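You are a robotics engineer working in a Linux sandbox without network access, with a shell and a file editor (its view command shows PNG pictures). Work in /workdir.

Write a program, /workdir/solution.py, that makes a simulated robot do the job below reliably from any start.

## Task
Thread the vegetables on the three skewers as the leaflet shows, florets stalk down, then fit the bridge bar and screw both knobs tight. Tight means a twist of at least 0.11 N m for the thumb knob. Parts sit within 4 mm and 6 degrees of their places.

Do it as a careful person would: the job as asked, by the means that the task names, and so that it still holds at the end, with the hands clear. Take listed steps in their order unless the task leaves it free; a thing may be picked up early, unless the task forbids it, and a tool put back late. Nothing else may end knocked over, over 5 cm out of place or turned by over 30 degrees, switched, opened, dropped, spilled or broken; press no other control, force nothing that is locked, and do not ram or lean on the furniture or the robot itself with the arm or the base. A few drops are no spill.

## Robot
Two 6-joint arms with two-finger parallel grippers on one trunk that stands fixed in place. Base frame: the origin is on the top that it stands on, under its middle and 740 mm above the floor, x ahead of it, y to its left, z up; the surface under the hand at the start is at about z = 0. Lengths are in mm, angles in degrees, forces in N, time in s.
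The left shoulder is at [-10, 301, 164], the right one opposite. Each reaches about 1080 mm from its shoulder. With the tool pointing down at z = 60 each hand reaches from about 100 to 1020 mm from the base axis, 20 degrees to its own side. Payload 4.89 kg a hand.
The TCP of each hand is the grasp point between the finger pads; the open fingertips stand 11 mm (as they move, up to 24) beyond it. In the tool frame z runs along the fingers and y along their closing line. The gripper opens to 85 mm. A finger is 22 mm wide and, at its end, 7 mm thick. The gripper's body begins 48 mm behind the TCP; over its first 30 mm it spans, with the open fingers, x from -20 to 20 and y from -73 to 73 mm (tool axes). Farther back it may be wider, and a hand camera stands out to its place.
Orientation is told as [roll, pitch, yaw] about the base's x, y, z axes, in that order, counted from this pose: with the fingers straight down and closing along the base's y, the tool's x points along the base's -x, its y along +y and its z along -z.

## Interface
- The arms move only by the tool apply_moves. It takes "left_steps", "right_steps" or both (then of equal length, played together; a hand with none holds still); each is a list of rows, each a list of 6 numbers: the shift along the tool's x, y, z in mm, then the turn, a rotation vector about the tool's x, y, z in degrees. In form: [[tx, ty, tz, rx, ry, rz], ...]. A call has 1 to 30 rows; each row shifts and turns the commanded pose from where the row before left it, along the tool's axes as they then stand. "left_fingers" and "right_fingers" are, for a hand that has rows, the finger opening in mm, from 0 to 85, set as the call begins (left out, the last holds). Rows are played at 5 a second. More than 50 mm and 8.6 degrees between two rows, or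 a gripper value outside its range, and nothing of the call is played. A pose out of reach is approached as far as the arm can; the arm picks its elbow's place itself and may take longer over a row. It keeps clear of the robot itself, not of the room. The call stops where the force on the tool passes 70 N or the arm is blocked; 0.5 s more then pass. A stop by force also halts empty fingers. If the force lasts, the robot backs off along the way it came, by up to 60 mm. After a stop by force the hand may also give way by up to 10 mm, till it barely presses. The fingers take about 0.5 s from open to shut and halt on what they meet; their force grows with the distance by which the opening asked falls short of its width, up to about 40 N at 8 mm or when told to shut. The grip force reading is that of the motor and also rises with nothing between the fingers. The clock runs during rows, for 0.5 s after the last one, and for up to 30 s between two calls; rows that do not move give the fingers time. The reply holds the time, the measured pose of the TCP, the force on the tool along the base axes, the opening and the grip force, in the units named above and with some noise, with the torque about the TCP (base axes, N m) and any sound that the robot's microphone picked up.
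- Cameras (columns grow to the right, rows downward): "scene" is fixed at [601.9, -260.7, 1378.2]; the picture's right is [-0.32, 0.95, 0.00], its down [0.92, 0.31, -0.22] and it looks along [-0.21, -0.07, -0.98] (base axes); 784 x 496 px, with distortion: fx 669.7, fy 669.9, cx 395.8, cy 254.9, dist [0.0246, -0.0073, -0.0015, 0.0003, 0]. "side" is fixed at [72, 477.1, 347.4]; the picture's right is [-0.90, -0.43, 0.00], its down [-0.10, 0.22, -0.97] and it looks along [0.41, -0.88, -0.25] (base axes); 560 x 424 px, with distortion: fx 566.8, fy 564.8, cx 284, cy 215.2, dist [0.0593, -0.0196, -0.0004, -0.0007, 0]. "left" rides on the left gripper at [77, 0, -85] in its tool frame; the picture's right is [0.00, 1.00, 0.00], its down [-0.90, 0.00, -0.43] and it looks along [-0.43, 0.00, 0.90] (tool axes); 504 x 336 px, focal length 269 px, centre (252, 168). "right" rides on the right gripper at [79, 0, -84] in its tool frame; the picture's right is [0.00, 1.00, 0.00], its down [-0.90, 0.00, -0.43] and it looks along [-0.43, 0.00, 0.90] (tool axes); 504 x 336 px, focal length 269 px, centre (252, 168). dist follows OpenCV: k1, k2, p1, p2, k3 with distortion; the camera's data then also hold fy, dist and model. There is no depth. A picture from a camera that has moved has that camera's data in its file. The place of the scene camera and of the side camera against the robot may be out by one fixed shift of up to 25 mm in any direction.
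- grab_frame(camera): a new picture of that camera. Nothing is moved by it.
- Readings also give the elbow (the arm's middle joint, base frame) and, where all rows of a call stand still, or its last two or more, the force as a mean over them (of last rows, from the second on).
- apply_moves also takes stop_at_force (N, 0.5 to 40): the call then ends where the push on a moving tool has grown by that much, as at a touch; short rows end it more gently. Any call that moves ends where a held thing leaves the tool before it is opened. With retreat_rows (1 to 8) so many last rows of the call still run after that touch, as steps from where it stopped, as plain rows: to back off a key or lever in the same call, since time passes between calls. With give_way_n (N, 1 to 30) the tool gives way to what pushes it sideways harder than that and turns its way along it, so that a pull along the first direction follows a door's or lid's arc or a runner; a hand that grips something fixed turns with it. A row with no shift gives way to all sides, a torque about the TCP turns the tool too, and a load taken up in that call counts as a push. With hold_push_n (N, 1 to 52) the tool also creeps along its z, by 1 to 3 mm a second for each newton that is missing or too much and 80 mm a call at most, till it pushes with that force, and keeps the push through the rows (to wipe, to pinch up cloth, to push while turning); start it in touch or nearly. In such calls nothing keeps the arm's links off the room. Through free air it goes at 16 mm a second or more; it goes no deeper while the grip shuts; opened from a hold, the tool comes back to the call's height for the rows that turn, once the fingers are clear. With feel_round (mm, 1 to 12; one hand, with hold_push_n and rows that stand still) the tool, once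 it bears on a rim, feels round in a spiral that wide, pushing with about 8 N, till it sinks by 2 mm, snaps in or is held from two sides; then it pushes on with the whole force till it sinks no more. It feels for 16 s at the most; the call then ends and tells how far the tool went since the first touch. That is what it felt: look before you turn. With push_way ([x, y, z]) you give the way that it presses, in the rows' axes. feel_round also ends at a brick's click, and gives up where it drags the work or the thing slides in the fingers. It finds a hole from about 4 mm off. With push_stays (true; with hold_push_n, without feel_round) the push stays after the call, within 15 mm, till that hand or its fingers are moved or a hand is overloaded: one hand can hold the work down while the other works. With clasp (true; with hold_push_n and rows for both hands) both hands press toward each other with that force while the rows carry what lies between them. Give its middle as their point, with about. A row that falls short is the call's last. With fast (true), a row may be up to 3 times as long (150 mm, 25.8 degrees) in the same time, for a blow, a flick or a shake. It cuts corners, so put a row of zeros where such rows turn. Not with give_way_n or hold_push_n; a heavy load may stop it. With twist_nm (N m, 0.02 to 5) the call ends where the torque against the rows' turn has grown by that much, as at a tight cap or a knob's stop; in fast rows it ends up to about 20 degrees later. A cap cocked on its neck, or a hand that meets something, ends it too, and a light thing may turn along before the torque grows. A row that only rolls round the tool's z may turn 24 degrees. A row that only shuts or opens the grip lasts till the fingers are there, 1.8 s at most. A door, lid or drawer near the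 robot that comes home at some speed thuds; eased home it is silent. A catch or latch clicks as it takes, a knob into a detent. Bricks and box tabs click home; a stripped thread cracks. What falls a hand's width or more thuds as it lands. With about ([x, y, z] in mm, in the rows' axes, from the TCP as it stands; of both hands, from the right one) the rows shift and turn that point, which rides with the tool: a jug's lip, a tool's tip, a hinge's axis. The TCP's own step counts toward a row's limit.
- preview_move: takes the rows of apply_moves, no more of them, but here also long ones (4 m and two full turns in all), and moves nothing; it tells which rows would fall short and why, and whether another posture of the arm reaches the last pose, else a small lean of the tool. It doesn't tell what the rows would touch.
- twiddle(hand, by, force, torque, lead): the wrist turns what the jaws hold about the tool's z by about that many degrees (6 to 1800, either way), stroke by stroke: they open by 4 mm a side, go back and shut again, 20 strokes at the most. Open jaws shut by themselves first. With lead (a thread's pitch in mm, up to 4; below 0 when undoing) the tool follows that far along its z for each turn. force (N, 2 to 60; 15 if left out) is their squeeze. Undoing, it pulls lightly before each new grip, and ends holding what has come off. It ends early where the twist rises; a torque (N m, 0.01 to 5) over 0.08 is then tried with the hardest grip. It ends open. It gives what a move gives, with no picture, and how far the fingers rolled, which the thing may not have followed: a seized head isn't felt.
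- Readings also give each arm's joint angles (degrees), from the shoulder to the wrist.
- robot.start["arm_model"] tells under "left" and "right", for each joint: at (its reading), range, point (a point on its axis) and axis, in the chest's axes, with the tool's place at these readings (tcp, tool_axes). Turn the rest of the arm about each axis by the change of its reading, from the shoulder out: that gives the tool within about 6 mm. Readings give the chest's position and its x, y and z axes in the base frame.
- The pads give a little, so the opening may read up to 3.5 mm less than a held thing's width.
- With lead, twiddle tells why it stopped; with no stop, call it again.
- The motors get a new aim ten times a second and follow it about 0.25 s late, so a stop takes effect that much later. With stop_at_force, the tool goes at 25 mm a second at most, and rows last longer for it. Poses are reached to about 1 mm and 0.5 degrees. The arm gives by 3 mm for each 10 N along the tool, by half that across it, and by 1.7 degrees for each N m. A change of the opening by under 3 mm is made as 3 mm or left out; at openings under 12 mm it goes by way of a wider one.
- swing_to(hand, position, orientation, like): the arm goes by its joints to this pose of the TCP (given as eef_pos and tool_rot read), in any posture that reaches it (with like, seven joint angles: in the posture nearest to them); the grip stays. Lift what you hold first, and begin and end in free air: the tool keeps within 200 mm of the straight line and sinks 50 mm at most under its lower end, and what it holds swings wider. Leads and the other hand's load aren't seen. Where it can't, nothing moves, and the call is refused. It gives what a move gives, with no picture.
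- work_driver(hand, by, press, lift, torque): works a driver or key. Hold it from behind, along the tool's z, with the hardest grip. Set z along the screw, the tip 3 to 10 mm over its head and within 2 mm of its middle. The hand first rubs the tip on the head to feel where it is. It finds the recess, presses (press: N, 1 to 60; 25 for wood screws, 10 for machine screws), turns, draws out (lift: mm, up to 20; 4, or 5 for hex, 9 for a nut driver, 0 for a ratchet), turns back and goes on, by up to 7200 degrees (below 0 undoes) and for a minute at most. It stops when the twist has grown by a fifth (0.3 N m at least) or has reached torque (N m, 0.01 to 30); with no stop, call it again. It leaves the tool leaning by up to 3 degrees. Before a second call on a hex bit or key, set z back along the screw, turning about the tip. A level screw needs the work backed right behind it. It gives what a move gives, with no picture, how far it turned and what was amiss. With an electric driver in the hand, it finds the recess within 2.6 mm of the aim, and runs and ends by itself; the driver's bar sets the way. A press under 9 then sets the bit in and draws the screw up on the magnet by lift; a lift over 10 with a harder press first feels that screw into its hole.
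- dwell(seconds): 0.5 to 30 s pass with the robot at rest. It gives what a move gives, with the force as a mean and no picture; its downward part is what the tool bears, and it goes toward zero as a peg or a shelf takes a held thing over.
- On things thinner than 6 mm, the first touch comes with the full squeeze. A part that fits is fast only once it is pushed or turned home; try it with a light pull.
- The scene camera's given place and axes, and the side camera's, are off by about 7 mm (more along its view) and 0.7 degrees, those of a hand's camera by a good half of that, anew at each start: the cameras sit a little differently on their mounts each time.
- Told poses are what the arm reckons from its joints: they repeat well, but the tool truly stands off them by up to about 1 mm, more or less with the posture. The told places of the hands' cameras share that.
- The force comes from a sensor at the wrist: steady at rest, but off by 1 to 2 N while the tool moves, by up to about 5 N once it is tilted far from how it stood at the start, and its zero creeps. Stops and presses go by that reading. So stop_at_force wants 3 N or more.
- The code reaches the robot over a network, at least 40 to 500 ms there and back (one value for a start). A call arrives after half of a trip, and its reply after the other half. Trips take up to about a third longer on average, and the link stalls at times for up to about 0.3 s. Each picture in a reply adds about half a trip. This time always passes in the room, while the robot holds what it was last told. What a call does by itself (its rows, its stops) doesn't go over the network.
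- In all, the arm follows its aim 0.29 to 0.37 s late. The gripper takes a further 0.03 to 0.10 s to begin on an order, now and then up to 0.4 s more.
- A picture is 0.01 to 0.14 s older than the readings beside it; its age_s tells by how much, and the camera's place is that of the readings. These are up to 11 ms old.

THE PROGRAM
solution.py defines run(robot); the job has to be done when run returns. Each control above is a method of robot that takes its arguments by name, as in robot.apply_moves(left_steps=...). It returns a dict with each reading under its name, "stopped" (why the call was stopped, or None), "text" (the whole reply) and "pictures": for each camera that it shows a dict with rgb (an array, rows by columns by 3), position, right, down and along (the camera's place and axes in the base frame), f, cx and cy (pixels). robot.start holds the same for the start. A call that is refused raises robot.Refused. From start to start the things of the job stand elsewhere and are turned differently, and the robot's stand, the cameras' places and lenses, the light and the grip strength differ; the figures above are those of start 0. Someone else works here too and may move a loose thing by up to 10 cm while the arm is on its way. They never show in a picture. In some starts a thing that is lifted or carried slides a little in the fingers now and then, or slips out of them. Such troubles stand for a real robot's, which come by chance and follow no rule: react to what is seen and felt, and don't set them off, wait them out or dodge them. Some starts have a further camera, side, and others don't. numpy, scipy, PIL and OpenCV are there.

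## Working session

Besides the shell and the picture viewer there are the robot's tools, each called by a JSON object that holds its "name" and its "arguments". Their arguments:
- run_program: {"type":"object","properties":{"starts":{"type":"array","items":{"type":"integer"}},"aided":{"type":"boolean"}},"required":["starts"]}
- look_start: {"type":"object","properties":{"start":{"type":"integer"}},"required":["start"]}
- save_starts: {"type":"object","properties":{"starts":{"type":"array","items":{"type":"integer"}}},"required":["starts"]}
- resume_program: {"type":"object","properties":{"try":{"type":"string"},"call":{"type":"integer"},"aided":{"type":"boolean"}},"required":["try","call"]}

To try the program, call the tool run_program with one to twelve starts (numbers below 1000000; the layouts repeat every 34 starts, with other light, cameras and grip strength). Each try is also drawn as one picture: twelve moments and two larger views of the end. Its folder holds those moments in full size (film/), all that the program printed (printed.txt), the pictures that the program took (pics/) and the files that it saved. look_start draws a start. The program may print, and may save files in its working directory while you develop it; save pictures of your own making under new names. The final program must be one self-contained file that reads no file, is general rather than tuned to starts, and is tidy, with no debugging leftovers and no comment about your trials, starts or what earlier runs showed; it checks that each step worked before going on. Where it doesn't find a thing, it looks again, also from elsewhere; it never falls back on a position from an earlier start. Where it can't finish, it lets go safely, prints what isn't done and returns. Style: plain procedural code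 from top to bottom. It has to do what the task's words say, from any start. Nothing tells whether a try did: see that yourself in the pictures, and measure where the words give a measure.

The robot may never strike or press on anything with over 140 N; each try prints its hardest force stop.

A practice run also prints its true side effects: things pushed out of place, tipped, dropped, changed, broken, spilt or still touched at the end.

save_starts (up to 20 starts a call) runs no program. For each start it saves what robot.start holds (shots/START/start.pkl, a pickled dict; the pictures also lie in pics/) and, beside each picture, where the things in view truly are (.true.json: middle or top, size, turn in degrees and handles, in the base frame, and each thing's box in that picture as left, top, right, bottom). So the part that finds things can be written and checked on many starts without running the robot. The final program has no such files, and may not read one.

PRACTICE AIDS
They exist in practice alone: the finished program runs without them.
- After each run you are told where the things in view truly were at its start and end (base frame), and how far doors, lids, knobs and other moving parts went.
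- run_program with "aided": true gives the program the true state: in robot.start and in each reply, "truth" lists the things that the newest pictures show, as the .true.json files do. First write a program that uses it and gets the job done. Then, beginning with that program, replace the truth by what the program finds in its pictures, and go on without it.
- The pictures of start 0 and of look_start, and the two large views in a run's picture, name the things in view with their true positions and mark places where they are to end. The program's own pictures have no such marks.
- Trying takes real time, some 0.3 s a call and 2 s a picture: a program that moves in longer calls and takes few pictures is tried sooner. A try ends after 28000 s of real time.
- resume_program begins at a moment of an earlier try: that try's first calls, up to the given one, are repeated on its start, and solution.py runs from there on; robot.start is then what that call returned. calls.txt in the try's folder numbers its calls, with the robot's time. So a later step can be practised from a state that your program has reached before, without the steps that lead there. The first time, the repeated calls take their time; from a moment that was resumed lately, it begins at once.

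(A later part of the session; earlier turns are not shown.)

View /workdir/w/a.png

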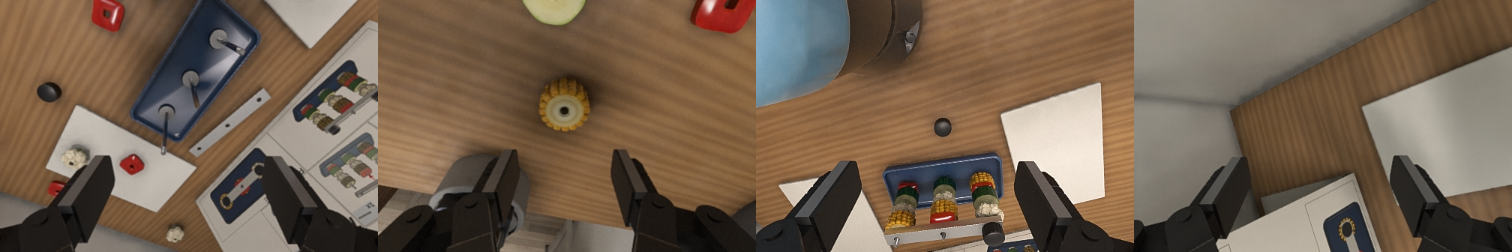

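{"name": "run_program", "arguments": {"starts": [216,204,227,234]}}

```text
start 216: the program ran to its end; ended at 1399 s after 680 calls; force stops 0; side effects: none; picture: runs/047_start216/film.png
truly, at the start (base frame, mm): roasting stand middle [368.0, -140.0, 62.0], turned -90.0 degrees; corn cob round middle [124.0, -23.0, 11.0], turned -92.0 degrees; pepper square middle [233.0, -132.0, 6.0], turned 102.0 degrees; courgette round middle [164.0, 122.0, 10.0], turned -33.0 degrees; cored floret middle [547.0, -452.0, 16.0], turned 52.0 degrees; courgette round middle [262.0, 50.0, 18.0], turned 11.0 degrees; cored floret middle [283.0, -357.0, 24.0], turned -57.0 degrees; corn cob round middle [203.0, -56.0, 11.0], turned -121.0 degrees; pepper square middle [284.0, -465.0, 6.0], turned -81.0 degrees; pepper square middle [372.0, -328.0, 14.0], turned 157.0 degrees; courgette round middle [382.0, 228.0, 10.0], turned -124.0 degrees; cored floret middle [83.0, -260.0, 16.0], turned -124.0 degrees; corn cob round middle [400.0, 48.0, 19.0], turned -64.0 degrees; bridge bar middle [468.0, -171.0, 5.0], turned 79.0 degrees; thumb knob middle [265.0, -71.0, 9.0], turned 96.0 degrees; thumb knob middle [207.0, -275.0, 9.0], turned 180.0 degrees
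truly, at the end (base frame, mm): roasting stand middle [365.0, -140.0, 62.0], turned -90.0 degrees; corn cob round middle [364.0, -140.0, 79.0], turned 2.0 degrees; pepper square middle [364.0, -205.0, 22.0], turned 178.0 degrees; courgette round middle [365.0, -206.0, 38.0], turned 61.0 degrees; cored floret middle [365.0, -206.0, 64.0], turned 134.0 degrees; courgette round middle [364.0, -140.0, 26.0], turned -80.0 degrees; cored floret middle [365.0, -139.0, 52.0], turned 33.0 degrees; corn cob round middle [364.0, -74.0, 27.0], turned -16.0 degrees; pepper square middle [364.0, -140.0, 96.0], turned -90.0 degrees; pepper square middle [364.0, -75.0, 44.0], turned 0.0 degrees; courgette round middle [365.0, -73.0, 60.0], turned 155.0 degrees; cored floret middle [364.0, -74.0, 86.0], turned -29.0 degrees; corn cob round middle [365.0, -205.0, 91.0], turned 11.0 degrees; bridge bar middle [365.0, -140.0, 107.0], turned -90.0 degrees; thumb knob middle [365.0, -74.0, 120.0], turned 67.0 degrees; thumb knob middle [365.0, -206.0, 120.0], turned -128.0 degrees
Done: all threaded, the bar is on and both knobs are tight.

start 204: the program ran to its end; ended at 6864 s after 4474 calls; force stops 0; side effects: none; picture: runs/047_start204/film.png
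truly, at the start (base frame, mm): roasting stand middle [352.0, -418.0, 62.0], turned -101.0 degrees; corn cob round middle [191.0, -154.0, 11.0], turned -45.0 degrees; pepper square middle [163.0, -565.0, 6.0], turned -178.0 degrees; courgette round middle [185.0, -373.0, 10.0], turned 91.0 degrees; cored floret middle [196.0, -740.0, 16.0], turned -20.0 degrees; courgette round middle [186.0, -502.0, 10.0], turned 117.0 degrees; cored floret middle [423.0, -723.0, 24.0], turned -89.0 degrees; corn cob round middle [559.0, -155.0, 11.0], turned 48.0 degrees; pepper square middle [154.0, -639.0, 6.0], turned -85.0 degrees; pepper square middle [331.0, -638.0, 14.0], turned 167.0 degrees; courgette round middle [424.0, -185.0, 18.0], turned 10.0 degrees; cored floret middle [487.0, -698.0, 24.0], turned 1.0 degrees; corn cob round middle [423.0, -38.0, 11.0], turned 71.0 degrees; bridge bar middle [480.0, -443.0, 5.0], turned -94.0 degrees; thumb knob middle [160.0, -322.0, 9.0], turned 91.0 degrees; thumb knob middle [248.0, -325.0, 9.0], turned -152.0 degrees
truly, at the end (base frame, mm): roasting stand middle [353.0, -417.0, 62.0], turned -101.0 degrees; corn cob round middle [353.0, -417.0, 79.0], turned 167.0 degrees; pepper square middle [366.0, -351.0, 44.0], turned -12.0 degrees; courgette round middle [341.0, -481.0, 38.0], turned -35.0 degrees; cored floret middle [364.0, -352.0, 86.0], turned -112.0 degrees; courgette round middle [353.0, -417.0, 26.0], turned 106.0 degrees; cored floret middle [340.0, -481.0, 64.0], turned 165.0 degrees; corn cob round middle [365.0, -352.0, 27.0], turned 157.0 degrees; pepper square middle [352.0, -417.0, 96.0], turned -101.0 degrees; pepper square middle [340.0, -482.0, 22.0], turned 79.0 degrees; courgette round middle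 [365.0, -352.0, 60.0], turned -101.0 degrees; cored floret middle [353.0, -418.0, 52.0], turned -97.0 degrees; corn cob round middle [340.0, -482.0, 91.0], turned 141.0 degrees; bridge bar middle [352.0, -417.0, 107.0], turned 79.0 degrees; thumb knob middle [365.0, -352.0, 120.0], turned 105.0 degrees; thumb knob middle [447.0, -527.0, 9.0], turned -136.0 degrees
Not done: right knob

start 227: the program ran to its end; ended at 1537 s after 793 calls; force stops 0; side effects: none; picture: runs/047_start227/film.png
truly, at the start (base frame, mm): roasting stand middle [360.0, -144.0, 62.0], turned -90.0 degrees; corn cob round middle [220.0, 169.0, 11.0], turned -6.0 degrees; pepper square middle [250.0, -131.0, 6.0], turned -171.0 degrees; courgette round middle [267.0, 51.0, 18.0], turned -152.0 degrees; cored floret middle [222.0, -432.0, 16.0], turned -86.0 degrees; courgette round middle [452.0, 114.0, 18.0], turned 66.0 degrees; cored floret middle [302.0, -371.0, 24.0], turned -11.0 degrees; corn cob round middle [142.0, -51.0, 11.0], turned 111.0 degrees; pepper square middle [367.0, -315.0, 14.0], turned -24.0 degrees; pepper square middle [440.0, -324.0, 14.0], turned -69.0 degrees; courgette round middle [222.0, -18.0, 14.0], turned -51.0 degrees; cored floret middle [499.0, -91.0, 16.0], turned -81.0 degrees; corn cob round middle [365.0, 161.0, 15.0], turned -49.0 degrees; bridge bar middle [443.0, -193.0, 5.0], turned -92.0 degrees; thumb knob middle [264.0, -236.0, 9.0], turned 7.0 degrees; thumb knob middle [147.0, -326.0, 9.0], turned 112.0 degrees
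truly, at the end (base frame, mm): roasting stand middle [358.0, -144.0, 62.0], turned -91.0 degrees; corn cob round middle [356.0, -211.0, 91.0], turned -117.0 degrees; pepper square middle [359.0, -144.0, 96.0], turned 1.0 degrees; courgette round middle [359.0, -77.0, 60.0], turned -90.0 degrees; cored floret middle [359.0, -79.0, 86.0], turned -179.0 degrees; courgette round middle [356.0, -210.0, 38.0], turned -27.0 degrees; cored floret middle [358.0, -210.0, 64.0], turned 81.0 degrees; corn cob round middle [359.0, -78.0, 27.0], turned -147.0 degrees; pepper square middle [358.0, -210.0, 22.0], turned 0.0 degrees; pepper square middle [359.0, -79.0, 44.0], turned 179.0 degrees; courgette round middle [358.0, -143.0, 26.0], turned 49.0 degrees; cored floret middle [358.0, -144.0, 52.0], turned 20.0 degrees; corn cob round middle [359.0, -145.0, 79.0], turned -113.0 degrees; bridge bar middle [358.0, -145.0, 107.0], turned 89.0 degrees; thumb knob middle [359.0, -78.0, 120.0], turned 24.0 degrees; thumb knob middle [357.0, -210.0, 120.0], turned -17.0 degrees
Done: all threaded, the bar is on and both knobs are tight.

start 234: the program ran to its end; ended at 1907 s after 904 calls; force stops 0; side effects: none; picture: runs/047_start234/film.png
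truly, at the start (base frame, mm): roasting stand middle [372.0, -226.0, 62.0], turned -89.0 degrees; corn cob round middle [164.0, -179.0, 11.0], turned -101.0 degrees; pepper square middle [550.0, -582.0, 6.0], turned 126.0 degrees; courgette round middle [375.0, 117.0, 10.0], turned 27.0 degrees; cored floret middle [371.0, -365.0, 17.0], turned -65.0 degrees; courgette round middle [236.0, 106.0, 10.0], turned -146.0 degrees; cored floret middle [479.0, -347.0, 16.0], turned -131.0 degrees; corn cob round middle [231.0, -188.0, 11.0], turned 2.0 degrees; pepper square middle [198.0, -273.0, 6.0], turned -166.0 degrees; pepper square middle [603.0, -509.0, 6.0], turned 89.0 degrees; courgette round middle [493.0, -162.0, 10.0], turned -72.0 degrees; cored floret middle [142.0, -500.0, 16.0], turned 112.0 degrees; corn cob round middle [136.0, -64.0, 11.0], turned -77.0 degrees; bridge bar middle [466.0, -218.0, 5.0], turned -84.0 degrees; thumb knob middle [259.0, -300.0, 9.0], turned -132.0 degrees; thumb knob middle [261.0, -237.0, 9.0], turned 84.0 degrees
truly, at the end (base frame, mm): roasting stand middle [371.0, -224.0, 62.0], turned -89.0 degrees; corn cob round middle [371.0, -224.0, 79.0], turned -11.0 degrees; pepper square middle [371.0, -223.0, 96.0], turned 180.0 degrees; courgette round middle [371.0, -290.0, 38.0], turned 127.0 degrees; cored floret middle [372.0, -291.0, 64.0], turned -18.0 degrees; courgette round middle [370.0, -158.0, 60.0], turned 119.0 degrees; cored floret middle [371.0, -225.0, 52.0], turned 107.0 degrees; corn cob round middle [369.0, -158.0, 27.0], turned -88.0 degrees; pepper square middle [371.0, -290.0, 22.0], turned -91.0 degrees; pepper square middle [369.0, -158.0, 44.0], turned 97.0 degrees; courgette round middle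 [371.0, -224.0, 26.0], turned -162.0 degrees; cored floret middle [370.0, -158.0, 86.0], turned 69.0 degrees; corn cob round middle [371.0, -289.0, 91.0], turned -179.0 degrees; bridge bar middle [371.0, -223.0, 107.0], turned -90.0 degrees; thumb knob middle [370.0, -158.0, 120.0], turned 68.0 degrees; thumb knob middle [372.0, -290.0, 120.0], turned 138.0 degrees
Done: all threaded, the bar is on and both knobs are tight.
```

```bash
cd /workdir; md5sum solution.py w/final_1.py; ls runs | tail -20; ls runs/047_start204; cat runs/047_start204/printed.txt; wc -l runs/047_start204/calls.txt; ls runs/047_start204/pics | wc -l; wc -l src/*.py
```

```text
82ff9624be2c62cb16552712cfa5b1a2  solution.py
82ff9624be2c62cb16552712cfa5b1a2  w/final_1.py
045_start107
045_start131
045_start133
045_start135
046_start204
046_start205
046_start210
046_start211
046_start214
046_start216
046_start217
046_start218
046_start224
046_start227
046_start234
046_start236
047_start204
047_start216
047_start227
047_start234
calls.txt
film
film.png
pics
printed.txt
solution.py
Not done: right knob
4474 runs/047_start204/calls.txt
922
   85 src/a_head.py
  347 src/b_arm.py
  176 src/c_view.py
   63 src/d_calib.py
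  114 src/e_fit.py
  209 src/f_find.py
   94 src/g_survey.py
  306 src/h_grasp.py
  255 src/i_thread.py
   98 src/j_job.py
 1747 total
```

```bash
cd /workdir; cat src/j_job.py src/h_grasp.py
```

```text
# ---------------------------------------------------------------- the job

def next_part(cell, kind, search):
    """The likeliest loose part of this kind that has not been tried too often; those seen for sure come first."""
    parts = [part for part in cell["parts"]
             if part["kind"] == kind and len(part["hands failed"]) <= search + 4 * part["sure"]]
    return min(parts, default=None, key=lambda part: (doubt(cell, part["pose"], part["score"] + part["sure"])
                                                      + 200 * len(part["hands failed"])))


def fetch(cell, part, index):
    """Gets the part into the hand that suits it best. Returns whether it did."""
    for _ in range(2):
        hand = choose_hand(cell, part, index)
        views = examine(cell, hand, part) if use_hand(cell, hand) else None
        part["sure"] = views is not None
        as_planned = tilt(part["pose"]) < 5 and part["kind"] != "pepper"
        if views is None or as_planned or choose_hand(cell, part, index) == hand:
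            break
    if views and take(cell, hand, part, index, views):
        return True
    part["hands failed"].append(hand)
    look_round(cell, part["kind"], part["pose"][:3, 3])
    return False


def shows_threaded(cell, kind, index, felt):
    """Looks whether a part sits on the skewer: one view must show it where it was felt to go on, else two."""
    hand, view = cell["hand"], look(cell, cell["hand"])
    first = seen_on_skewer(cell, kind, index, view)
    if first and felt:
        return True
    top = skewer_foot(cell["stand"], index) + stack_top(cell, index) * UP
    other = look_at(cell, hand, top, 240, [view], slant=18)
    if other is None or not measure_stand(cell, [view, other]):
        return felt
    return (any if felt else all)(seen_on_skewer(cell, kind, index, each) for each in (view, other))


def fit_part(cell, kind, index):
    """Gets one part of this kind onto the skewer. Returns whether it is there."""
    for search, attempt in itertools.product(range(4), range(9)):
        if search and not attempt:
            survey(cell, search)
        part = next_part(cell, kind, search // 2)
        if part is not None and fetch(cell, part, index):
            hand = cell["hand"]
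            threaded = holds(cell) and thread(cell, index)
            if holds(cell):
                put_down(cell)
            if holds(cell):
                return False
            place, cell["hold"] = pose_of(cell, hand)[:3, 3], None
            over_skewer = np.linalg.norm(place[:2] - skewer_foot(cell["stand"], index)[:2]) < 45
            if (threaded or over_skewer) and shows_threaded(cell, kind, index, threaded):
                return True
            look_round(cell, kind, place)
    return False


def do_job(cell):
    """Goes through the leaflet's steps, and stops at the first that fails."""
    if not any(survey(cell, again) for again in range(3)):
        return
    for layer in LAYERS:
        for index, kind in enumerate(layer):
            if not fit_part(cell, kind, index):
                return
            cell["stacks"][index].append(kind)
    cell["bar_on"] = fit_part(cell, "bar", 1)
    if cell["bar_on"]:
        tighten_knobs(cell, [index for index in (0, 2) if fit_part(cell, "knob", index)])


def stand_back(cell):
    """Sets down what a hand may still hold, and takes the hand away."""
    hand = cell["hand"]
    if holds(cell):
        tool = pose_of(cell, hand)
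        move_straight(cell, hand, shifted(tool, -tool[2, 3] * UP), 5, stop_at_force=4)
        let_go(cell, hand)
    if hand:
        park(cell, hand)


def run(robot):
    """Does the job, takes the hands clear, and tells what isn't done."""
    cell = begin(robot)
    try:
        do_job(cell)
    except (robot.Refused, ValueError) as trouble:
        print(f"Stopped early: {trouble}")
    stand_back(cell)
    undone = [f"{kind} in layer {number + 1} of the {SKEWERS[index]} skewer" for number, layer in enumerate(LAYERS)
              for index, kind in enumerate(layer) if len(cell["stacks"][index]) <= number]
    undone += ["bridge bar"] * (not cell["bar_on"])
    undone += [f"{SKEWERS[index]} knob" for index in (0, 2) if index not in cell["tight"]]
    print("Not done: " + ", ".join(undone) if undone else "Done: all threaded, the bar is on and both knobs are tight.")
# ---------------------------------------------------------------- taking a part

SQUEEZE = {"corn": 3.0, "courgette": 4.2, "pepper": 4.3, "floret": 4.0, "knob": 8.5, "bar": 8.0}
FIRM_GRIP = 9.5
GRIP_DEPTH = {"corn": 8.5, "courgette": 7.5, "pepper": 3.5, "floret": 10.0, "knob": 5.5, "bar": 2.5}
LOOK_ALIKE = ("corn", "courgette", "floret")
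MOST_LEAN = 55.0
LEANS = [0, 10, -10, 20, -20, 30, -30, 42, -42, MOST_LEAN, -MOST_LEAN]
LIFT = 70.0
HOVER = 25.0


def plain_grip(kind, askew=0.0):
    """A part's pose in the tool frame when it is taken as usual."""
    return make_pose([0, 0, fingertip(WIDTH[kind]) - GRIP_DEPTH[kind]], turn([0, -askew, 0]) @ TOOL_DOWN)


def width_along(kind, pose, line):
    return np.ptp(corners_of(kind, pose) @ line)


def closing_lines(kind, pose):
    """The lines, square to the part's hole and nearly level, along which the fingers can close, with their costs."""
    angles = np.array([90, 270]) if kind == "bar" else np.arange(0, 360, 15)
    costs = 1.5 * (angles % 90 != 0) + 1.5 * (angles % 45 != 0) if kind == "pepper" else 0.0 * angles
    if kind not in ("pepper", "bar"):
        angles = angles + np.degrees(np.arctan2(-pose[2, 0], pose[2, 1]))
    lines = turn(angles[:, None] * UP)[:, :, 0] @ pose[:3, :3].T
    return [(line, cost + 8 * abs(line[2])) for line, cost in zip(lines, costs) if abs(line[2]) < 0.45]


def finger_points(opening, width):
    return np.array([(x, side * (opening / 2 + out), fingertip(width) - back)
                     for side in (-1, 1) for x in (-11.5, 0, 11.5)
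                     for out, back in ((0, 0), (8.5, 0), (14, 12), (22, 34))])


def open_to_view(views, points):
    """For each point, whether some view shows bare table, board or tray behind it, with the point above that."""
    z = points[..., 2]
    return ((seen_as(views, points, "wood") & (z > 1.5)) | (seen_as(views, points, "white") & (z > BOARD_TOP + 1.5))
            | (seen_as(views, points, "tray") & (z > TRAY_FLOOR + 1.5)) | (z > 46))


def grasp_choices(kind, pose):
    """Tool poses that would take the part, with their way of approach, its width and lean in the hand, and costs."""
    choices = []
    for line, line_cost in closing_lines(kind, pose):
        up, width = unit(UP - line[2] * line), width_along(kind, pose, line)
        along_hole = np.degrees(np.arctan2(np.cross(up, pose[:3, 2]) @ line, up @ pose[:3, 2]))
        for lean in LEANS + [along_hole] * int(2 < abs(along_hole) < 60):
            z = -turn(lean * line) @ up
            axes = np.c_[np.cross(line, z), line, z]
            askew = (lean - along_hole + 180) % 360 - 180
            slides = (0, 22, -22) if kind == "bar" else (0,)
            by_corners = kind == "pepper" and width > WIDTH[kind] + 1
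            for slide, short in itertools.product(slides, (0, 1.5, 3, 5, 7.5, 10)):
                aside = -np.sign(axes[2, 0]) * min(abs(lean) / 8, 5.5)
                place = pose[:3, 3] + (slide * pose[:3, 0] if kind == "bar" else 2.0 * (kind == "floret") * pose[:3, 2])
                depth = GRIP_DEPTH[kind] - short
                if depth > (1.5 if by_corners else -2.5 * min(abs(lean) / 20, 1)):
                    tool = make_pose(place - axes @ [aside, 0, fingertip(width) - depth], axes)
                    cost = line_cost + 0.04 * abs(lean) + 0.08 * abs(askew) + 0.5 * short + 0.1 * abs(slide)
                    choices.append((tool, up, round(width), askew, cost))
    return [np.array(column) for column in zip(*choices)]


def over_clutter(cell, poses, balls, below):
    """For each tool pose, whether one of these balls comes lower than that over anything but bare table or board."""
    points = carry(poses, balls[:, :3])
    bare = ndimage.minimum_filter(cell["chart"]["wood"] + cell["chart"]["white"], 7) > 0.6
    for part in cell["parts"]:
        bare &= np.linalg.norm(MAP[..., :2] - part["pose"][:2, 3], axis=-1) > 30
    return np.any((points[..., 2] - balls[:, 3] < below) & ~bare[map_cells(points)], axis=-1)


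def distinct(plans, count):
    """The first plans whose tool poses differ plainly from each other."""
    kept = []
    for plan in plans:
        if len(kept) < count and not any(alike(plan[1], other[1]) for other in kept):
            kept.append(plan)
    return kept


def plan_grasps(cell, hand, kind, pose, index, views=()):
    """The best ways to take the part, as (cost, tool pose, way of approach, opening)."""
    choices = grasp_choices(kind, pose)
    if not choices:
        return []
    tools, ups, widths, askews, costs = choices
    steps = np.round(askews / 5) * 5
    for step in set(steps):
        costs[steps == step] += 0 if plan_threading(cell, hand, kind, plain_grip(kind, step), index) else 8
    plans = []
    for width, extra in itertools.product(set(widths), (15.0, 9.0)):
        opening, points = width + extra, carry(tools, finger_points(width + extra, width))
        total = costs + (15 - extra) / 4 + 4 * over_clutter(cell, tools, hand_balls(opening)[12:], 30)
        if views:
            total += 2.5 * np.sum(~open_to_view(views, points), axis=1)
        good = np.flatnonzero((widths == width) & (points[..., 2].min(1) > 1.5) & (total < 60))
        for height in (0.0, LIFT, LIFT / 2):
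            if len(good):
                room = feasible(cell, hand, shifted(tools[good], height * ups[good]), opening, floor=-15.0)
                total[good] += 0.1 * np.maximum(8 - room, 0) + 0.5 * np.maximum(-room, 0)
                good = good[room > -5]
        plans += [(total[k], tools[k], ups[k], opening) for k in good]
    if not plans:
        return []
    way = way_to(cell, hand, [plan[1] for plan in plans])
    return distinct([plans[k] for k in np.argsort([plan[0] for plan in plans] + way / 400)], 16)


def drag_shifts(cell, part):
    """Shifts that would bring a part over bare ground to where the fingers get round it, with their costs.
    The bar goes crosswise, which also lays it flat."""
    kind, pose, place = part["kind"], part["pose"], part["pose"][:3, 3]
    ways = (90, 270) if kind == "bar" else range(0, 360, 30)
    shifts = np.array([turn((heading(pose) + way) * UP)[:, 0] * far for way in ways for far in (45, 80)])
    balls = load_balls(kind, pose)
    bare = cell["chart"]["white" if corners_of(kind, pose)[:, 2].min() > 5 and tilt(pose) < 5 else "wood"] > 0.6
    bare |= np.linalg.norm(MAP[..., None, :2] - balls[:, :2], axis=-1).min(-1) < balls[0, 3] + 14
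    outline = np.reshape(balls[:, None, :3] + rings((balls[0, 3], 0)), (-1, 3))
    swept = outline + np.linspace(0, 1, 8)[:, None, None, None] * shifts[:, None]
    blocked = np.mean(~bare[map_cells(swept)], axis=(0, 2))
    grips = np.array([tool_axes(0, lean, way) for way in range(0, 360, 30) for lean in (0, 20, -20, 40, -40)])
    tools = make_pose((place + shifts)[:, None] - 18 * grips[:, :, 2], grips)
    holds_there = sum(np.sum(feasible(as_if_parked(cell, OTHER[hand]), hand, tools, 55.0, floor=-15.0) > 0, axis=1)
                      for hand in SIDE)
    costs = 40 * blocked + np.linalg.norm(shifts, axis=1) / 100 - np.log(holds_there + 0.1)
    return [(4 * (costs[k] - costs.min()), shifts[k]) for k in np.argsort(costs)[:2 if kind == "bar" else 4]]


def top_of(part):
    return corners_of(part["kind"], part["pose"])[:, 2].max()


def plan_drag(cell, hand, part):
    """Ways to draw a part away, as (cost, tool pose on its top, shift), best first. The fingertips rest on the
    middle of the top or, where they can't get that far, nearer its leading edge."""
    axes = np.array([tool_axes(roll, pitch, way) for way in range(0, 360, 15) for roll in range(-50, 51, 25)
                     for pitch in (0, 20, -20, 40, -40, 55, -55, 65, -65)])
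    tips = np.array([(x, y, fingertip(0.0)) for x in (-11, 0, 11) for y in (-7, 0, 7)]) @ axes.transpose(0, 2, 1)
    low = tips[..., 2:] < tips[..., 2:].min(1, keepdims=True) + 1
    top, plans = np.r_[part["pose"][:2, 3], top_of(part)], []
    leads = np.array([0, 0.14, 0.28]) * WIDTH[part["kind"]]
    for (shift_cost, shift), lead in itertools.product(drag_shifts(cell, part), leads):
        tools, room = make_pose(top + lead * unit(shift) - np.sum(tips * low, 1) / low.sum(1), axes), np.inf
        for by in (-4 * UP, HOVER * UP, shift / 2, shift, shift + HOVER * UP):
            room = np.minimum(room, feasible(cell, hand, shifted(tools, by), 0.0))
            tools, room = tools[room > -4], room[room > -4]
        costs = (shift_cost + lead ** 2 / 8 + 8 * (1 + tools[:, 2, 2])
                 + np.maximum(12 - room, 0) + 2 * np.maximum(2 - room, 0))
        plans += [(cost, tool, shift) for cost, tool in zip(costs, tools)]
    return distinct(sorted(plans, key=lambda plan: plan[0]), 12)


def choose_hand(cell, part, index):
    """The hand that can best take the part, or else drag it; the one at work is preferred, one that failed is not."""
    costs = {}
    for hand in SIDE:
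        alone = as_if_parked(cell, OTHER[hand])
        plans = plan_grasps(alone, hand, part["kind"], part["pose"], index)
        costs[hand] = (plans[0][0] if plans
                       else 40 + min((plan[0] for plan in plan_drag(alone, hand, part)), default=100))
        costs[hand] += 3 * (hand != cell["hand"]) + 5 * part["hands failed"].count(hand)
    return min(costs, key=costs.get)


def examine(cell, hand, part):
    """Looks at the part closely from two sides and measures its pose. Returns the views, or None if it isn't there
    or another kind's shape fits it better."""
    kind, views, fits = part["kind"], [], {}
    for _ in range(2):
        view = look_at(cell, hand, part["pose"][:3, 3], 220 if kind == "bar" else 185, views)
        views += [view] if view else []
    if not views:
        return None
    chart = top_view(cell, views)
    for other in LOOK_ALIKE if kind in LOOK_ALIKE else [kind]:
        near = [pose for pose, _ in candidates(chart, other) if distance(pose, part["pose"]) < 25]
        fits[other] = measure_part(other, near[0], views) if near else (None, 0)
    pose, score = fits[kind]
    if score < max(0.65 if kind in ("knob", "bar") else 0.55, *(fit[1] for fit in fits.values())):
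        return None
    part["pose"] = pose
    return views


def drag(cell, hand, part):
    """Draws a part out of a corner with the shut fingertips resting lightly on it."""
    for _, tool, shift in plan_drag(cell, hand, part):
        if travel(cell, hand, shifted(tool, HOVER * UP), 0.0, onward=np.array([tool, shifted(tool, shift)])):
            if move_straight(cell, hand, shifted(tool, (4 - top_of(part)) * UP), 3, stop_at_force=3):
                touching = pose_of(cell, hand)
                rows = [STILL] * 6 + rows_along(touching, straight_line(touching, shifted(touching, shift), 4))
                play(cell, hand, rows, hold_push_n=5, push_way=list(-touching[2, :3]))
                part["pose"] = shifted(part["pose"], shift)
            lift(cell, hand, (tool[2, 3] + HOVER + 10 - pose_of(cell, hand)[2, 3]) * UP)
            return


def holds(cell):
    """Whether the part that was taken is still between the fingers."""
    hold = cell["hold"]
    return (hold is not None and cell["reading"][hold["hand"] + "_grip_force"] > 2.5
            and opening_of(cell, hold["hand"]) > hold["width"] - 8)


def close_on(cell, hand, kind, width):
    """Closes the fingers just enough to hold the part unbruised. Returns whether it is as wide as it looked."""
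    opening = width - SQUEEZE[kind]
    while opening > min(width, WIDTH[kind]) - SQUEEZE[kind] - 7:
        play(cell, hand, [STILL] * 5, opening)
        force = cell["reading"][hand + "_grip_force"]
        if force > FIRM_GRIP:
            return abs(opening_of(cell, hand) - width) < 5
        if force > 2.5:
            set_fingers(cell, hand, opening_of(cell, hand) + 3)
        opening -= 1.5 if force > 2.5 else 3.0
    return False


def held_edges(kind, grip, view):
    """Where the upper and lower edges of a part that was just taken show in the hand's camera."""
    edges = []
    for points, outward, material, role in contours(kind, view["tool"] @ grip, view):
        pixels = project(view, points)
        offset, plain = nearest_edges(view, pixels, outward, material, role, 4)
        keep = (plain > 0.5) & (abs(outward[:, 1]) > 0.6)
        if keep.any():
            edges.append(((pixels + offset[:, None] * outward)[keep], outward[keep], material, role))
    return edges


def slide_seen(cell, view):
    """By how many pixels the held part has slid or swung in the fingers since it was taken."""
    found = [nearest_edges(view, *edge, 12) for edge in cell["hold"]["edges"]]
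    offset, plain = np.hstack(found + [np.zeros((2, 0))])
    return np.percentile(np.where(plain > 0.3, abs(offset), 12), 40) if len(offset) >= 8 else 0.0


def take(cell, hand, part, index, views):
    """Picks the part up. Returns whether the fingers closed on it."""
    kind, plans = part["kind"], plan_grasps(cell, hand, part["kind"], part["pose"], index, views)
    if plans and part["hands failed"].count(hand) == (1 if plans[0][0] > 5 else 2):
        plans = []
    for _, tool, up, opening in plans:
        if travel(cell, hand, shifted(tool, LIFT * up), opening, onward=tool[None]):
            break
    else:
        drag(cell, hand, part)
        return False
    view = close_up(cell, hand)
    if fit_shape(kind, part["pose"], [view], [1, 1, 1, 1, 1, 1], (4, 3))[1]["all"] < 0.35:
        return False
    before, part["pose"] = part["pose"], settle(kind, part["pose"], views + [view])
    tool, width = shifted(tool, part["pose"][:3, 3] - before[:3, 3]), width_along(kind, part["pose"], tool[:3, 1])
    stopped = (move_straight(cell, hand, shifted(tool, 6 * up), 6, stop_at_force=6)
               or move_straight(cell, hand, tool, 3, stop_at_force=6))
    arrived = not stopped or np.linalg.norm(pose_of(cell, hand)[:3, 3] - tool[:3, 3]) < 2.5
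    if arrived and close_on(cell, hand, kind, width):
        grip = np.linalg.inv(pose_of(cell, hand)) @ part["pose"]
        upright = turn(np.degrees(np.cross(grip[:3, 2], unit(grip[:3, 2] * [1, 0, 1]))))
        grip = make_pose(grip[:3, 3] * [1, 0, 1], upright @ grip[:3, :3])
        cell["hold"] = {"hand": hand, "kind": kind, "width": width, "grip": grip, "slid": False,
                        "edges": held_edges(kind, grip, close_up(cell, hand))}
        cell["parts"] = [other for other in cell["parts"] if other is not part]
    else:
        set_fingers(cell, hand, opening)
    lift(cell, hand, LIFT * up)
    return cell["hold"] is not None


def put_down(cell):
    """Sets the held part down on bare table near the stand, as nearly upright as the hand can lean, and lets it go."""
    hand, kind, grip, width = [cell["hold"][name] for name in ("hand", "kind", "grip", "width")]
    askew = np.degrees(np.arctan2(-grip[0, 2], -grip[2, 2]))
    axes = turn(np.arange(0, 360, 20)[:, None] * UP) @ TOOL_DOWN @ turn([0, -np.clip(askew, -MOST_LEAN, MOST_LEAN), 0])
    bare = cell["chart"]["wood"] > 0.8
    for part in cell["parts"]:
        bare &= np.linalg.norm(MAP[..., :2] - part["pose"][:2, 3], axis=-1) > (85 if part["kind"] == "bar" else 25)
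    bare &= (stand_distance(cell, MAP + 20 * UP) > 25) & (room_distance(cell, MAP) > 50) & (MAP[..., 0] > 180)
    room = np.minimum(ndimage.distance_transform_edt(bare) * MAP_STEP, 95 if kind == "bar" else 50)
    score = room - 0.08 * np.linalg.norm(MAP - cell["stand"][:3, 3], axis=-1) + 100 * (room > 30)
    load, opening = load_balls(kind, grip), width + 12
    spots = peaks(score, 60, 40)[:25]
    uprights = make_pose(np.reshape([MAP[spot] for spot in spots], (-1, 1, 3)) + 15 * UP,
                         turn(np.arange(0, 360, 30)[:, None] * UP) @ TOOL_DOWN)
    cramped = np.sum(feasible(cell, hand, uprights, opening, floor=-15.0) > 5, axis=1) < 5
    for spot in [spots[k] for k in np.argsort(cramped, kind="stable")]:
        tools = make_pose(MAP[spot] - axes @ grip[:3, 3], axes)
        lowest = np.minimum(corners_of(kind, tools @ grip)[..., 2].min(1),
                            carry(tools, finger_points(opening, width))[..., 2].min(1) - 1)
        tools = shifted(tools, -lowest[:, None] * UP)
        left = np.minimum(feasible(cell, hand, tools, opening, floor=-15.0),
                          feasible(cell, hand, shifted(tools, LIFT * UP), opening, load))
        left -= 50 * over_clutter(cell, tools, np.vstack([hand_balls(opening), load]), 30)
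        for tool in [tools[k] for k in np.argsort(way_to(cell, hand, tools)) if left[k] > 3][:2]:
            if holds(cell) and travel(cell, hand, shifted(tool, LIFT * UP), load=load, onward=tool[None]):
                move_straight(cell, hand, shifted(tool, -1.5 * UP), 5, stop_at_force=4)
                set_fingers(cell, hand, opening)
                lift(cell, hand, LIFT * UP)
                return
```

```bash
cd /workdir; cat src/i_thread.py src/g_survey.py
```

```text
# ---------------------------------------------------------------- threading

THREAD_PITCH = 1.0
TIGHT = 0.11
STROKE = 90
ASIDES = [(0, 0, 0), (1, 0, 0), (-1, 0, 0), (0, 1, 0), (0, -1, 0), (0, 0, 0.8), (0, 0, -0.8),
          (1.2, 1.2, 0), (-1.2, -1.2, 0), (1.2, -1.2, 0), (-1.2, 1.2, 0), (0, 0, 0)]
OFFSETS = np.stack(np.meshgrid(*[np.arange(-6.0, 6.1, 0.3)] * 2), -1)


def on_skewer(cell, index, z, spin=0.0):
    """A part's pose on a skewer, with its middle at this height and turned by so much against the stand."""
    return make_pose(skewer_foot(cell["stand"], index) + z * UP, cell["stand"][:3, :3] @ turn(spin * UP))


def seat_height(cell, kind, index):
    """The height of the part's middle when it is home."""
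    return stack_top(cell, index) + HEIGHT["bar"] * (kind == "knob") + HEIGHT[kind] / 2


def plan_threading(cell, hand, kind, grip, index):
    """The ways to bring the held part down a skewer, as (its turn against the stand, its lowest height), best first."""
    askew = np.degrees(np.arccos(np.clip(-grip[2, 2], -1, 1)))
    if askew > {"knob": 4.0, "bar": 31.0}.get(kind, MOST_LEAN + 3):
        return []
    spins = np.arange(0, 360, {"bar": 180, "pepper": 90}.get(kind, 15))
    above = SKEWER_TOP + HEIGHT[kind] / 2
    palm = (np.linalg.inv(grip) @ [0, 0, PALM + 5, 1])[2] / max(grip[2, 2] ** 2, 0.3)
    lowest = max(seat_height(cell, kind, index), SKEWER_TOP - palm) + np.array([0, 12, 25]) * (kind != "knob")
    heights = np.r_[np.minimum(lowest, above), above, above + 35]
    tools = np.array([[on_skewer(cell, index, z, spin) for z in heights] for spin in spins]) @ np.linalg.inv(grip)
    room = feasible(dict(cell, bar_on=False), hand, tools, WIDTH[kind] + 10, spare=index)
    plans = [(3 * abs(np.sin(np.radians(spin))) + 2 * level + 0.2 * max(8 - left[level:].min(), 0)
              + abs(solve_joints(cell, hand, tool[3])[0][0, 5]) / 120, spin, heights[level])
             for spin, left, tool in zip(spins, room, tools) for level in range(3) if left[level:].min() > -1]
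    return [plan[1:] for plan in sorted(plans)]


def sight_skewer(cell, index, spin):
    """Measures the stand from above the skewer, checks the part's seat in the fingers, and holds the part ready."""
    hold = cell["hold"]
    hand, kind, load = hold["hand"], hold["kind"], load_balls(hold["kind"], hold["grip"])
    for _ in range(3):
        before = cell["stand"]
        ready = on_skewer(cell, index, SKEWER_TOP + HEIGHT[kind] / 2 + 30, spin) @ np.linalg.inv(hold["grip"])
        across = unit(ready[:3, 1] * [1, 1, 0])
        upright = make_pose(ready[:3, 3] + 20 * np.cross(across, -UP), np.c_[np.cross(across, -UP), across, -UP])
        if not any(holds(cell) and travel(cell, hand, pose, load=load) for pose in (upright, ready)) or not holds(cell):
            return False
        view = look(cell, hand)
        hold["slid"] = slide_seen(cell, view) > 3.5
        if hold["slid"]:
            return False
        blot_out(view["free"], view, corners_of(kind, view["tool"] @ hold["grip"]))
        if not measure_stand(cell, [view]):
            view = look_at(cell, hand, before[:3, 3], 380, slant=10, fingers=None, load=load)
            if view is None or not measure_stand(cell, [view]):
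                return False
        if distance(before, cell["stand"]) < 15 and abs(heading(before) - heading(cell["stand"])) < 10:
            near = distance(pose_of(cell, hand), ready) < 25 and alike(pose_of(cell, hand), ready)
            return near or travel(cell, hand, ready, load=load)
    return False


def expected_offset(cell, hand, tool):
    """How far from its measured place a hole should find the tip, by where the earlier ones did. One share of
    that is taken to be fixed in the room, the other to turn with the tool."""
    def shares(pose):
        return np.c_[np.eye(2), unit(pose[:2, :2].T).T]

    slopes = np.vstack([1.2 * np.eye(4)] + [shares(pose) for pose, _ in cell["entries"][hand]])
    offsets = np.hstack([np.zeros(4)] + [offset for _, offset in cell["entries"][hand]])
    return shares(tool) @ np.linalg.lstsq(slopes, offsets, rcond=None)[0]


def next_offset(kind, expected, misses):
    """Where to try next. A miss (x, y, depth) sinks the deeper, the nearer the pointed tip was to the hole's middle."""
    belief = np.exp(-np.hypot(np.linalg.norm(OFFSETS - expected, axis=-1), 0.5) / 1.3)
    if misses:
        off = np.linalg.norm(OFFSETS[..., None, :] - np.array(misses)[:, :2], axis=-1)
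        rest = np.array(misses)[:, 2] - 0.85 * np.maximum((3.0 if kind == "knob" else 3.6) - off, 0)
        flat = (rest.sum(-1, keepdims=True) + 0.25 * 0.5) / (len(misses) + 0.25)
        belief *= np.prod((1 + ((rest - flat) / 0.8) ** 2) ** -2 * (ramp(off, 0.5, 1.3) + 0.03), axis=-1)
        belief *= np.exp(-(flat[..., 0] - 0.5) ** 2 / 3)
    return OFFSETS.reshape(-1, 2)[np.argmax(ndimage.gaussian_filter(belief, 2))]


def peck(cell, hand, aim):
    """Comes down gently on the skewer's tip at this tool pose, and goes on a little where the hole takes the tip."""
    stopped = move_straight(cell, hand, shifted(aim, 3.5 * UP), 4, stop_at_force=4)
    if not stopped and distance(pose_of(cell, hand), aim) > 0.35:
        stopped = move_straight(cell, hand, shifted(aim, 2.5 * UP), 4, stop_at_force=4)
    if not stopped:
        move_straight(cell, hand, shifted(aim, -7 * UP), 0.8, stop_at_force=3.2)


def slide_down(cell, hand, z, force):
    tool = pose_of(cell, hand)
    return move_straight(cell, hand, shifted(tool, (z - tool[2, 3]) * UP), 3.5, stop_at_force=force, give_way_n=3)


def guide_home(cell, hand, z, slack):
    """Takes the part down the skewer; where it catches on the way, eases it off and tries a little aside."""
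    first = pose_of(cell, hand)
    for x, y, spin in ASIDES:
        if not slide_down(cell, hand, z, 8) or pose_of(cell, hand)[2, 3] < z + slack:
            return
        lift(cell, hand, 2 * UP)
        place = [first[0, 3] + x, first[1, 3] + y, pose_of(cell, hand)[2, 3]]
        move_straight(cell, hand, make_pose(place, turn(spin * UP) @ first[:3, :3]))


def enter(cell, index, spin, lowest, pecks):
    """Feels for the skewer's tip round its measured place and guides the held part down. Returns whether it is on."""
    hold, misses = cell["hold"], []
    hand, kind = hold["hand"], hold["kind"]
    heights = np.array([[SKEWER_TOP + HEIGHT[kind] / 2], [lowest]])
    touching, deepest = on_skewer(cell, index, heights, spin) @ np.linalg.inv(hold["grip"])
    expected = expected_offset(cell, hand, touching)
    if move_straight(cell, hand, shifted(touching, np.r_[expected, 14]), 12, stop_at_force=8):
        return False
    for _ in range(pecks):
        peck(cell, hand, shifted(touching, np.r_[next_offset(kind, expected, misses), 0]))
        tool = pose_of(cell, hand)
        offset = (tool - touching)[:3, 3] * [1, 1, -1]
        if holds(cell) and offset[2] > 4.5:
            if kind != "knob":
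                slide_down(cell, hand, touching[2, 3] - 14, 6)
            hold["slid"] = slide_seen(cell, look(cell, hand)) > 5
        depth = touching[2, 3] - pose_of(cell, hand)[2, 3]
        if holds(cell) and not hold["slid"] and depth > (4.5 if kind == "knob" else 11):
            cell["entries"][hand].append((touching, np.clip(offset[:2], -3, 3)))
            if kind != "knob":
                guide_home(cell, hand, deepest[2, 3], 2.5 if kind == "bar" else 12)
            return True
        misses.append(offset)
        lift(cell, hand, (max(depth, 0) + 4) * UP)
        if depth < -2:
            hold["grip"] = np.linalg.inv(tool) @ shifted(tool @ hold["grip"], depth * UP)
        if depth < -2 or hold["slid"] or not holds(cell):
            break
    return False


def let_go(cell, hand):
    """Opens the fingers a little and draws them up, clear of the skewers."""
    set_fingers(cell, hand, opening_of(cell, hand) + 10)
    lift(cell, hand, (SKEWER_TOP + 62 - pose_of(cell, hand)[2, 3]) * UP, 15)


def turn_knob(cell, hand):
    """Screws the knob between the fingers down till its twist first rises."""
    for _ in range(5):
        try:
            cell["reading"] = cell["robot"].twiddle(hand=hand, by=720, lead=THREAD_PITCH, torque=1.5 * TIGHT)
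        except cell["robot"].Refused:
            return
        if cell["reading"]["stopped"]:
            return


def twists(cell, hand):
    """Rolls the tool on in small steps, and returns the twist against it after each. Ends once that stays high."""
    felt = []
    while len(felt) < STROKE // 4 and (len(felt) < 14 or np.mean(felt[-6:]) < 2.5 * TIGHT):
        play(cell, hand, [[0, 0, 0, 0, 0, 4]])
        felt.append(cell["reading"][hand + "_torque"][2])
    return np.array(felt)


def tighten(cell, hand, tool):
    """Turns the knob on till it bears well over the twist asked for: in one stroke by far, or else in several in a row.
    The twist is taken as a mean, as it swings when the fingers ride over the knob's lobes.
    Returns the number of strokes in which the knob gave way, or None if it didn't come tight."""
    borne, gave = 0.0, 0
    for _ in range(10):
        move_straight(cell, hand, make_pose(tool[:3, 3], turn(STROKE / 2 * UP) @ tool[:3, :3]))
        play(cell, hand, [STILL] * 5, 0)
        felt = twists(cell, hand)
        set_fingers(cell, hand, 42)
        first, last = felt[:12].mean(), felt[-12:].mean()
        gave += min(first, last) < 1.2 * TIGHT
        borne = borne + last if last > 1.2 * TIGHT else 0.0
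        if borne > 3.2 * TIGHT:
            return gave
        if felt.max() < 0.6 * TIGHT:
            turn_knob(cell, hand)
    return None


def try_knob(cell, index):
    """Takes hold of a knob on its skewer and tightens it. Returns in how many strokes it gave way, or None."""
    grip, z = plain_grip("knob"), seat_height(cell, "knob", index)
    for hand in (cell["hand"], OTHER[cell["hand"]]):
        spins = [spin for spin, _ in plan_threading(as_if_parked(cell, OTHER[hand]), hand, "knob", grip, index)]
        spins = [spin for spin in spins
                 if all((spin + more) % 360 in spins for more in range(-STROKE // 2, STROKE // 2 + 1, 15))]
        for spin in spins[:9:3]:
            above = on_skewer(cell, index, z + 50, spin) @ np.linalg.inv(grip)
            if use_hand(cell, hand) and travel(cell, hand, above, 45) and measure_stand(cell, [look(cell, hand)]):
                tool = on_skewer(cell, index, z + 0.5, spin) @ np.linalg.inv(grip)
                tool = shifted(tool, np.r_[expected_offset(cell, hand, tool), 0])
                blocked = (move_straight(cell, hand, shifted(tool, 30 * UP))
                           or move_straight(cell, hand, tool, 4, stop_at_force=5))
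                gave = None if blocked else tighten(cell, hand, tool)
                let_go(cell, hand)
                if not blocked:
                    return gave
    return None


def tighten_knobs(cell, indices):
    """The stacks settle under the bar, and tightening one knob eases the other. So the knobs are taken in turn
    till one that is found still tight follows one that was left tight."""
    for visit, index in enumerate(indices * 3):
        gave = try_knob(cell, index)
        if gave is None:
            cell["tight"].discard(index)
        else:
            cell["tight"] = {index} if gave or visit < len(indices) else cell["tight"] | {index}
        if cell["tight"] == set(indices):
            return


def seen_on_skewer(cell, kind, index, view):
    """Whether the view shows a part of this kind at its place on the skewer, by its colour and its edges."""
    seat = on_skewer(cell, index, seat_height(cell, kind, index))
    fits = [fit_shape(kind, seat @ make_pose([0, 0, 0], way), [view], [0.5, 0.5, 1.5, 1, 1, 10], (6, 4, 3, 3))
            for way in next(lying_ways(kind))]
    pose, scores = max(fits, key=lambda fit: fit[1]["all"])
    radius = {"corn": 18.0, "bar": 8.0, "knob": 8.0}.get(kind, 12.0)
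    pixels = project(view, carry(pose, rings((radius, min(HEIGHT[kind] / 2, 11)))))
    colour = sample(view["maps"]["metal" if kind == "bar" else kind] * view["free"], pixels).mean()
    return min(colour, scores["all"]) > 0.3


def thread(cell, index):
    """Puts the held part on a skewer and lets go of it there. Returns whether it did."""
    hold = cell["hold"]
    hand, kind = hold["hand"], hold["kind"]
    for pecks in (7, 7, 12):
        for spin, lowest in plan_threading(cell, hand, kind, hold["grip"], index)[:9:3]:
            if not hold["slid"] and sight_skewer(cell, index, spin):
                break
        else:
            return False
        if enter(cell, index, spin, lowest, pecks):
            if kind == "knob":
                turn_knob(cell, hand)
            let_go(cell, hand)
            return True
        lift(cell, hand, 25 * UP)
    return False


# ---------------------------------------------------------------- looking round

CALIBRATION_POSES = ((0, -10, 0, 250), (0, -5, -55, 230), (22, 0, -20, 210),
                     (0, 20, 0, 200), (-22, 0, 20, 210), (0, -5, 55, 230))


def begin(robot):
    """The record of all that is known of the robot, the room and the job, as at the start."""
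    start = robot.start
    cell = {"robot": robot, "reading": start, "hand": None, "hold": None, "parts": [],
            "stand": None, "stacks": [[], [], []], "bar_on": False, "tight": set(),
            "calibrated": set(), "camera_error": {hand: np.eye(4) for hand in SIDE},
            "entries": {hand: [] for hand in SIDE},
            "shoulder": {hand: np.add(start["arm_model"][hand]["point"][0], start["chest position"]) for hand in SIDE},
            "gains": {hand: colour_gains([start["pictures"][hand]["rgb"]]) for hand in SIDE}}
    cell["mount"] = {hand: np.linalg.inv(pose_of(cell, hand)) @ camera_pose(start["pictures"][hand]) for hand in SIDE}
    cell["survey"] = [make_view(cell, hand, start["pictures"][hand]) for hand in SIDE]
    links = arm_links(cell, "right", joints_of(cell, "right"))[1]
    cell["arm_extent"] = min(min(end[0, 1], other_end[0, 1]) - radius for end, other_end, radius in links)
    measure_room(cell)
    return cell


def take_over(cell, hand):
    """Gives this hand the table, with the other arm out of its way."""
    if not (park(cell, OTHER[hand]) or park(cell, hand) and park(cell, OTHER[hand])):
        return False
    cell["hand"] = hand
    return True


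def scan(cell, hand, targets, away, slant):
    """Views of those of these places that the hand can get a look at."""
    views = []
    for target in targets:
        view = look_at(cell, hand, np.array(target, float), away, slant=slant)
        if view is not None:
            views.append(view)
    return views


def learn_camera(cell, hand):
    """Looks at the stand with the hand turned several ways, to learn its camera's place and colours."""
    views = []
    for roll, pitch, yaw, z in CALIBRATION_POSES:
        place = cell["stand"][:3, 3] + [-pitch - 20, -2 * roll, z]
        if travel(cell, hand, make_pose(place, tool_axes(roll, pitch, 0) @ turn(yaw * UP)), 85):
            views.append(look(cell, hand))
    own = views + [view for view in cell["survey"] if view["hand"] == hand]
    cell["gains"][hand] = colour_gains([view["raw"] for view in own])
    return calibrate(cell, hand, own) and measure_stand(cell, views)


def use_hand(cell, hand):
    return take_over(cell, hand) and (hand in cell["calibrated"] or learn_camera(cell, hand))


def survey(cell, again=0):
    """Looks over the table from the left to the wall, each time from other places, and notes all that it shows."""
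    views, y = [], 250.0 - 70 * (again % 3)
    columns = [(470, 200), (560, 330, 140), (400, 130, 600)][again % 3]
    while True:
        hand = "left" if y > -470 and (y > -250 or cell["side_wall"] > -700) else "right"
        if take_over(cell, hand):
            row = scan(cell, hand, [(x, y, 0) for x in columns], 330 if again else 400, 20 if again else 10)
            views, cell["survey"], columns = views + row, cell["survey"] + row, columns[::-1]
            measure_room(cell)
        if y < cell["side_wall"] + 130:
            break
        y = max(y - 240, cell["side_wall"] + 100)
    stands = [pose for pose, score in candidates(top_view(cell, views), "stand")[:1] if score > 0.45] if views else []
    if not stands:
        return False
    if cell["stand"] is None or distance(cell["stand"], stands[0]) > 20:
        cell["stand"] = stands[0]
    if not use_hand(cell, "left" if cell["stand"][1, 3] > -330 else "right"):
        return False
    measure_room(cell)
    cell["chart"] = top_view(cell, views)
    note_parts(cell, cell["chart"], HEIGHT)
    return True


def look_round(cell, kind, place):
    """Looks from two sides for a part that was moved or dropped near this place."""
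    views = []
    for away in (340, 300):
        view = look_at(cell, cell["hand"], place * [1, 1, 0], away, views, slant=18)
        views += [view] if view else []
    if views:
        measure_stand(cell, views)
        note_parts(cell, top_view(cell, views), [kind])
```

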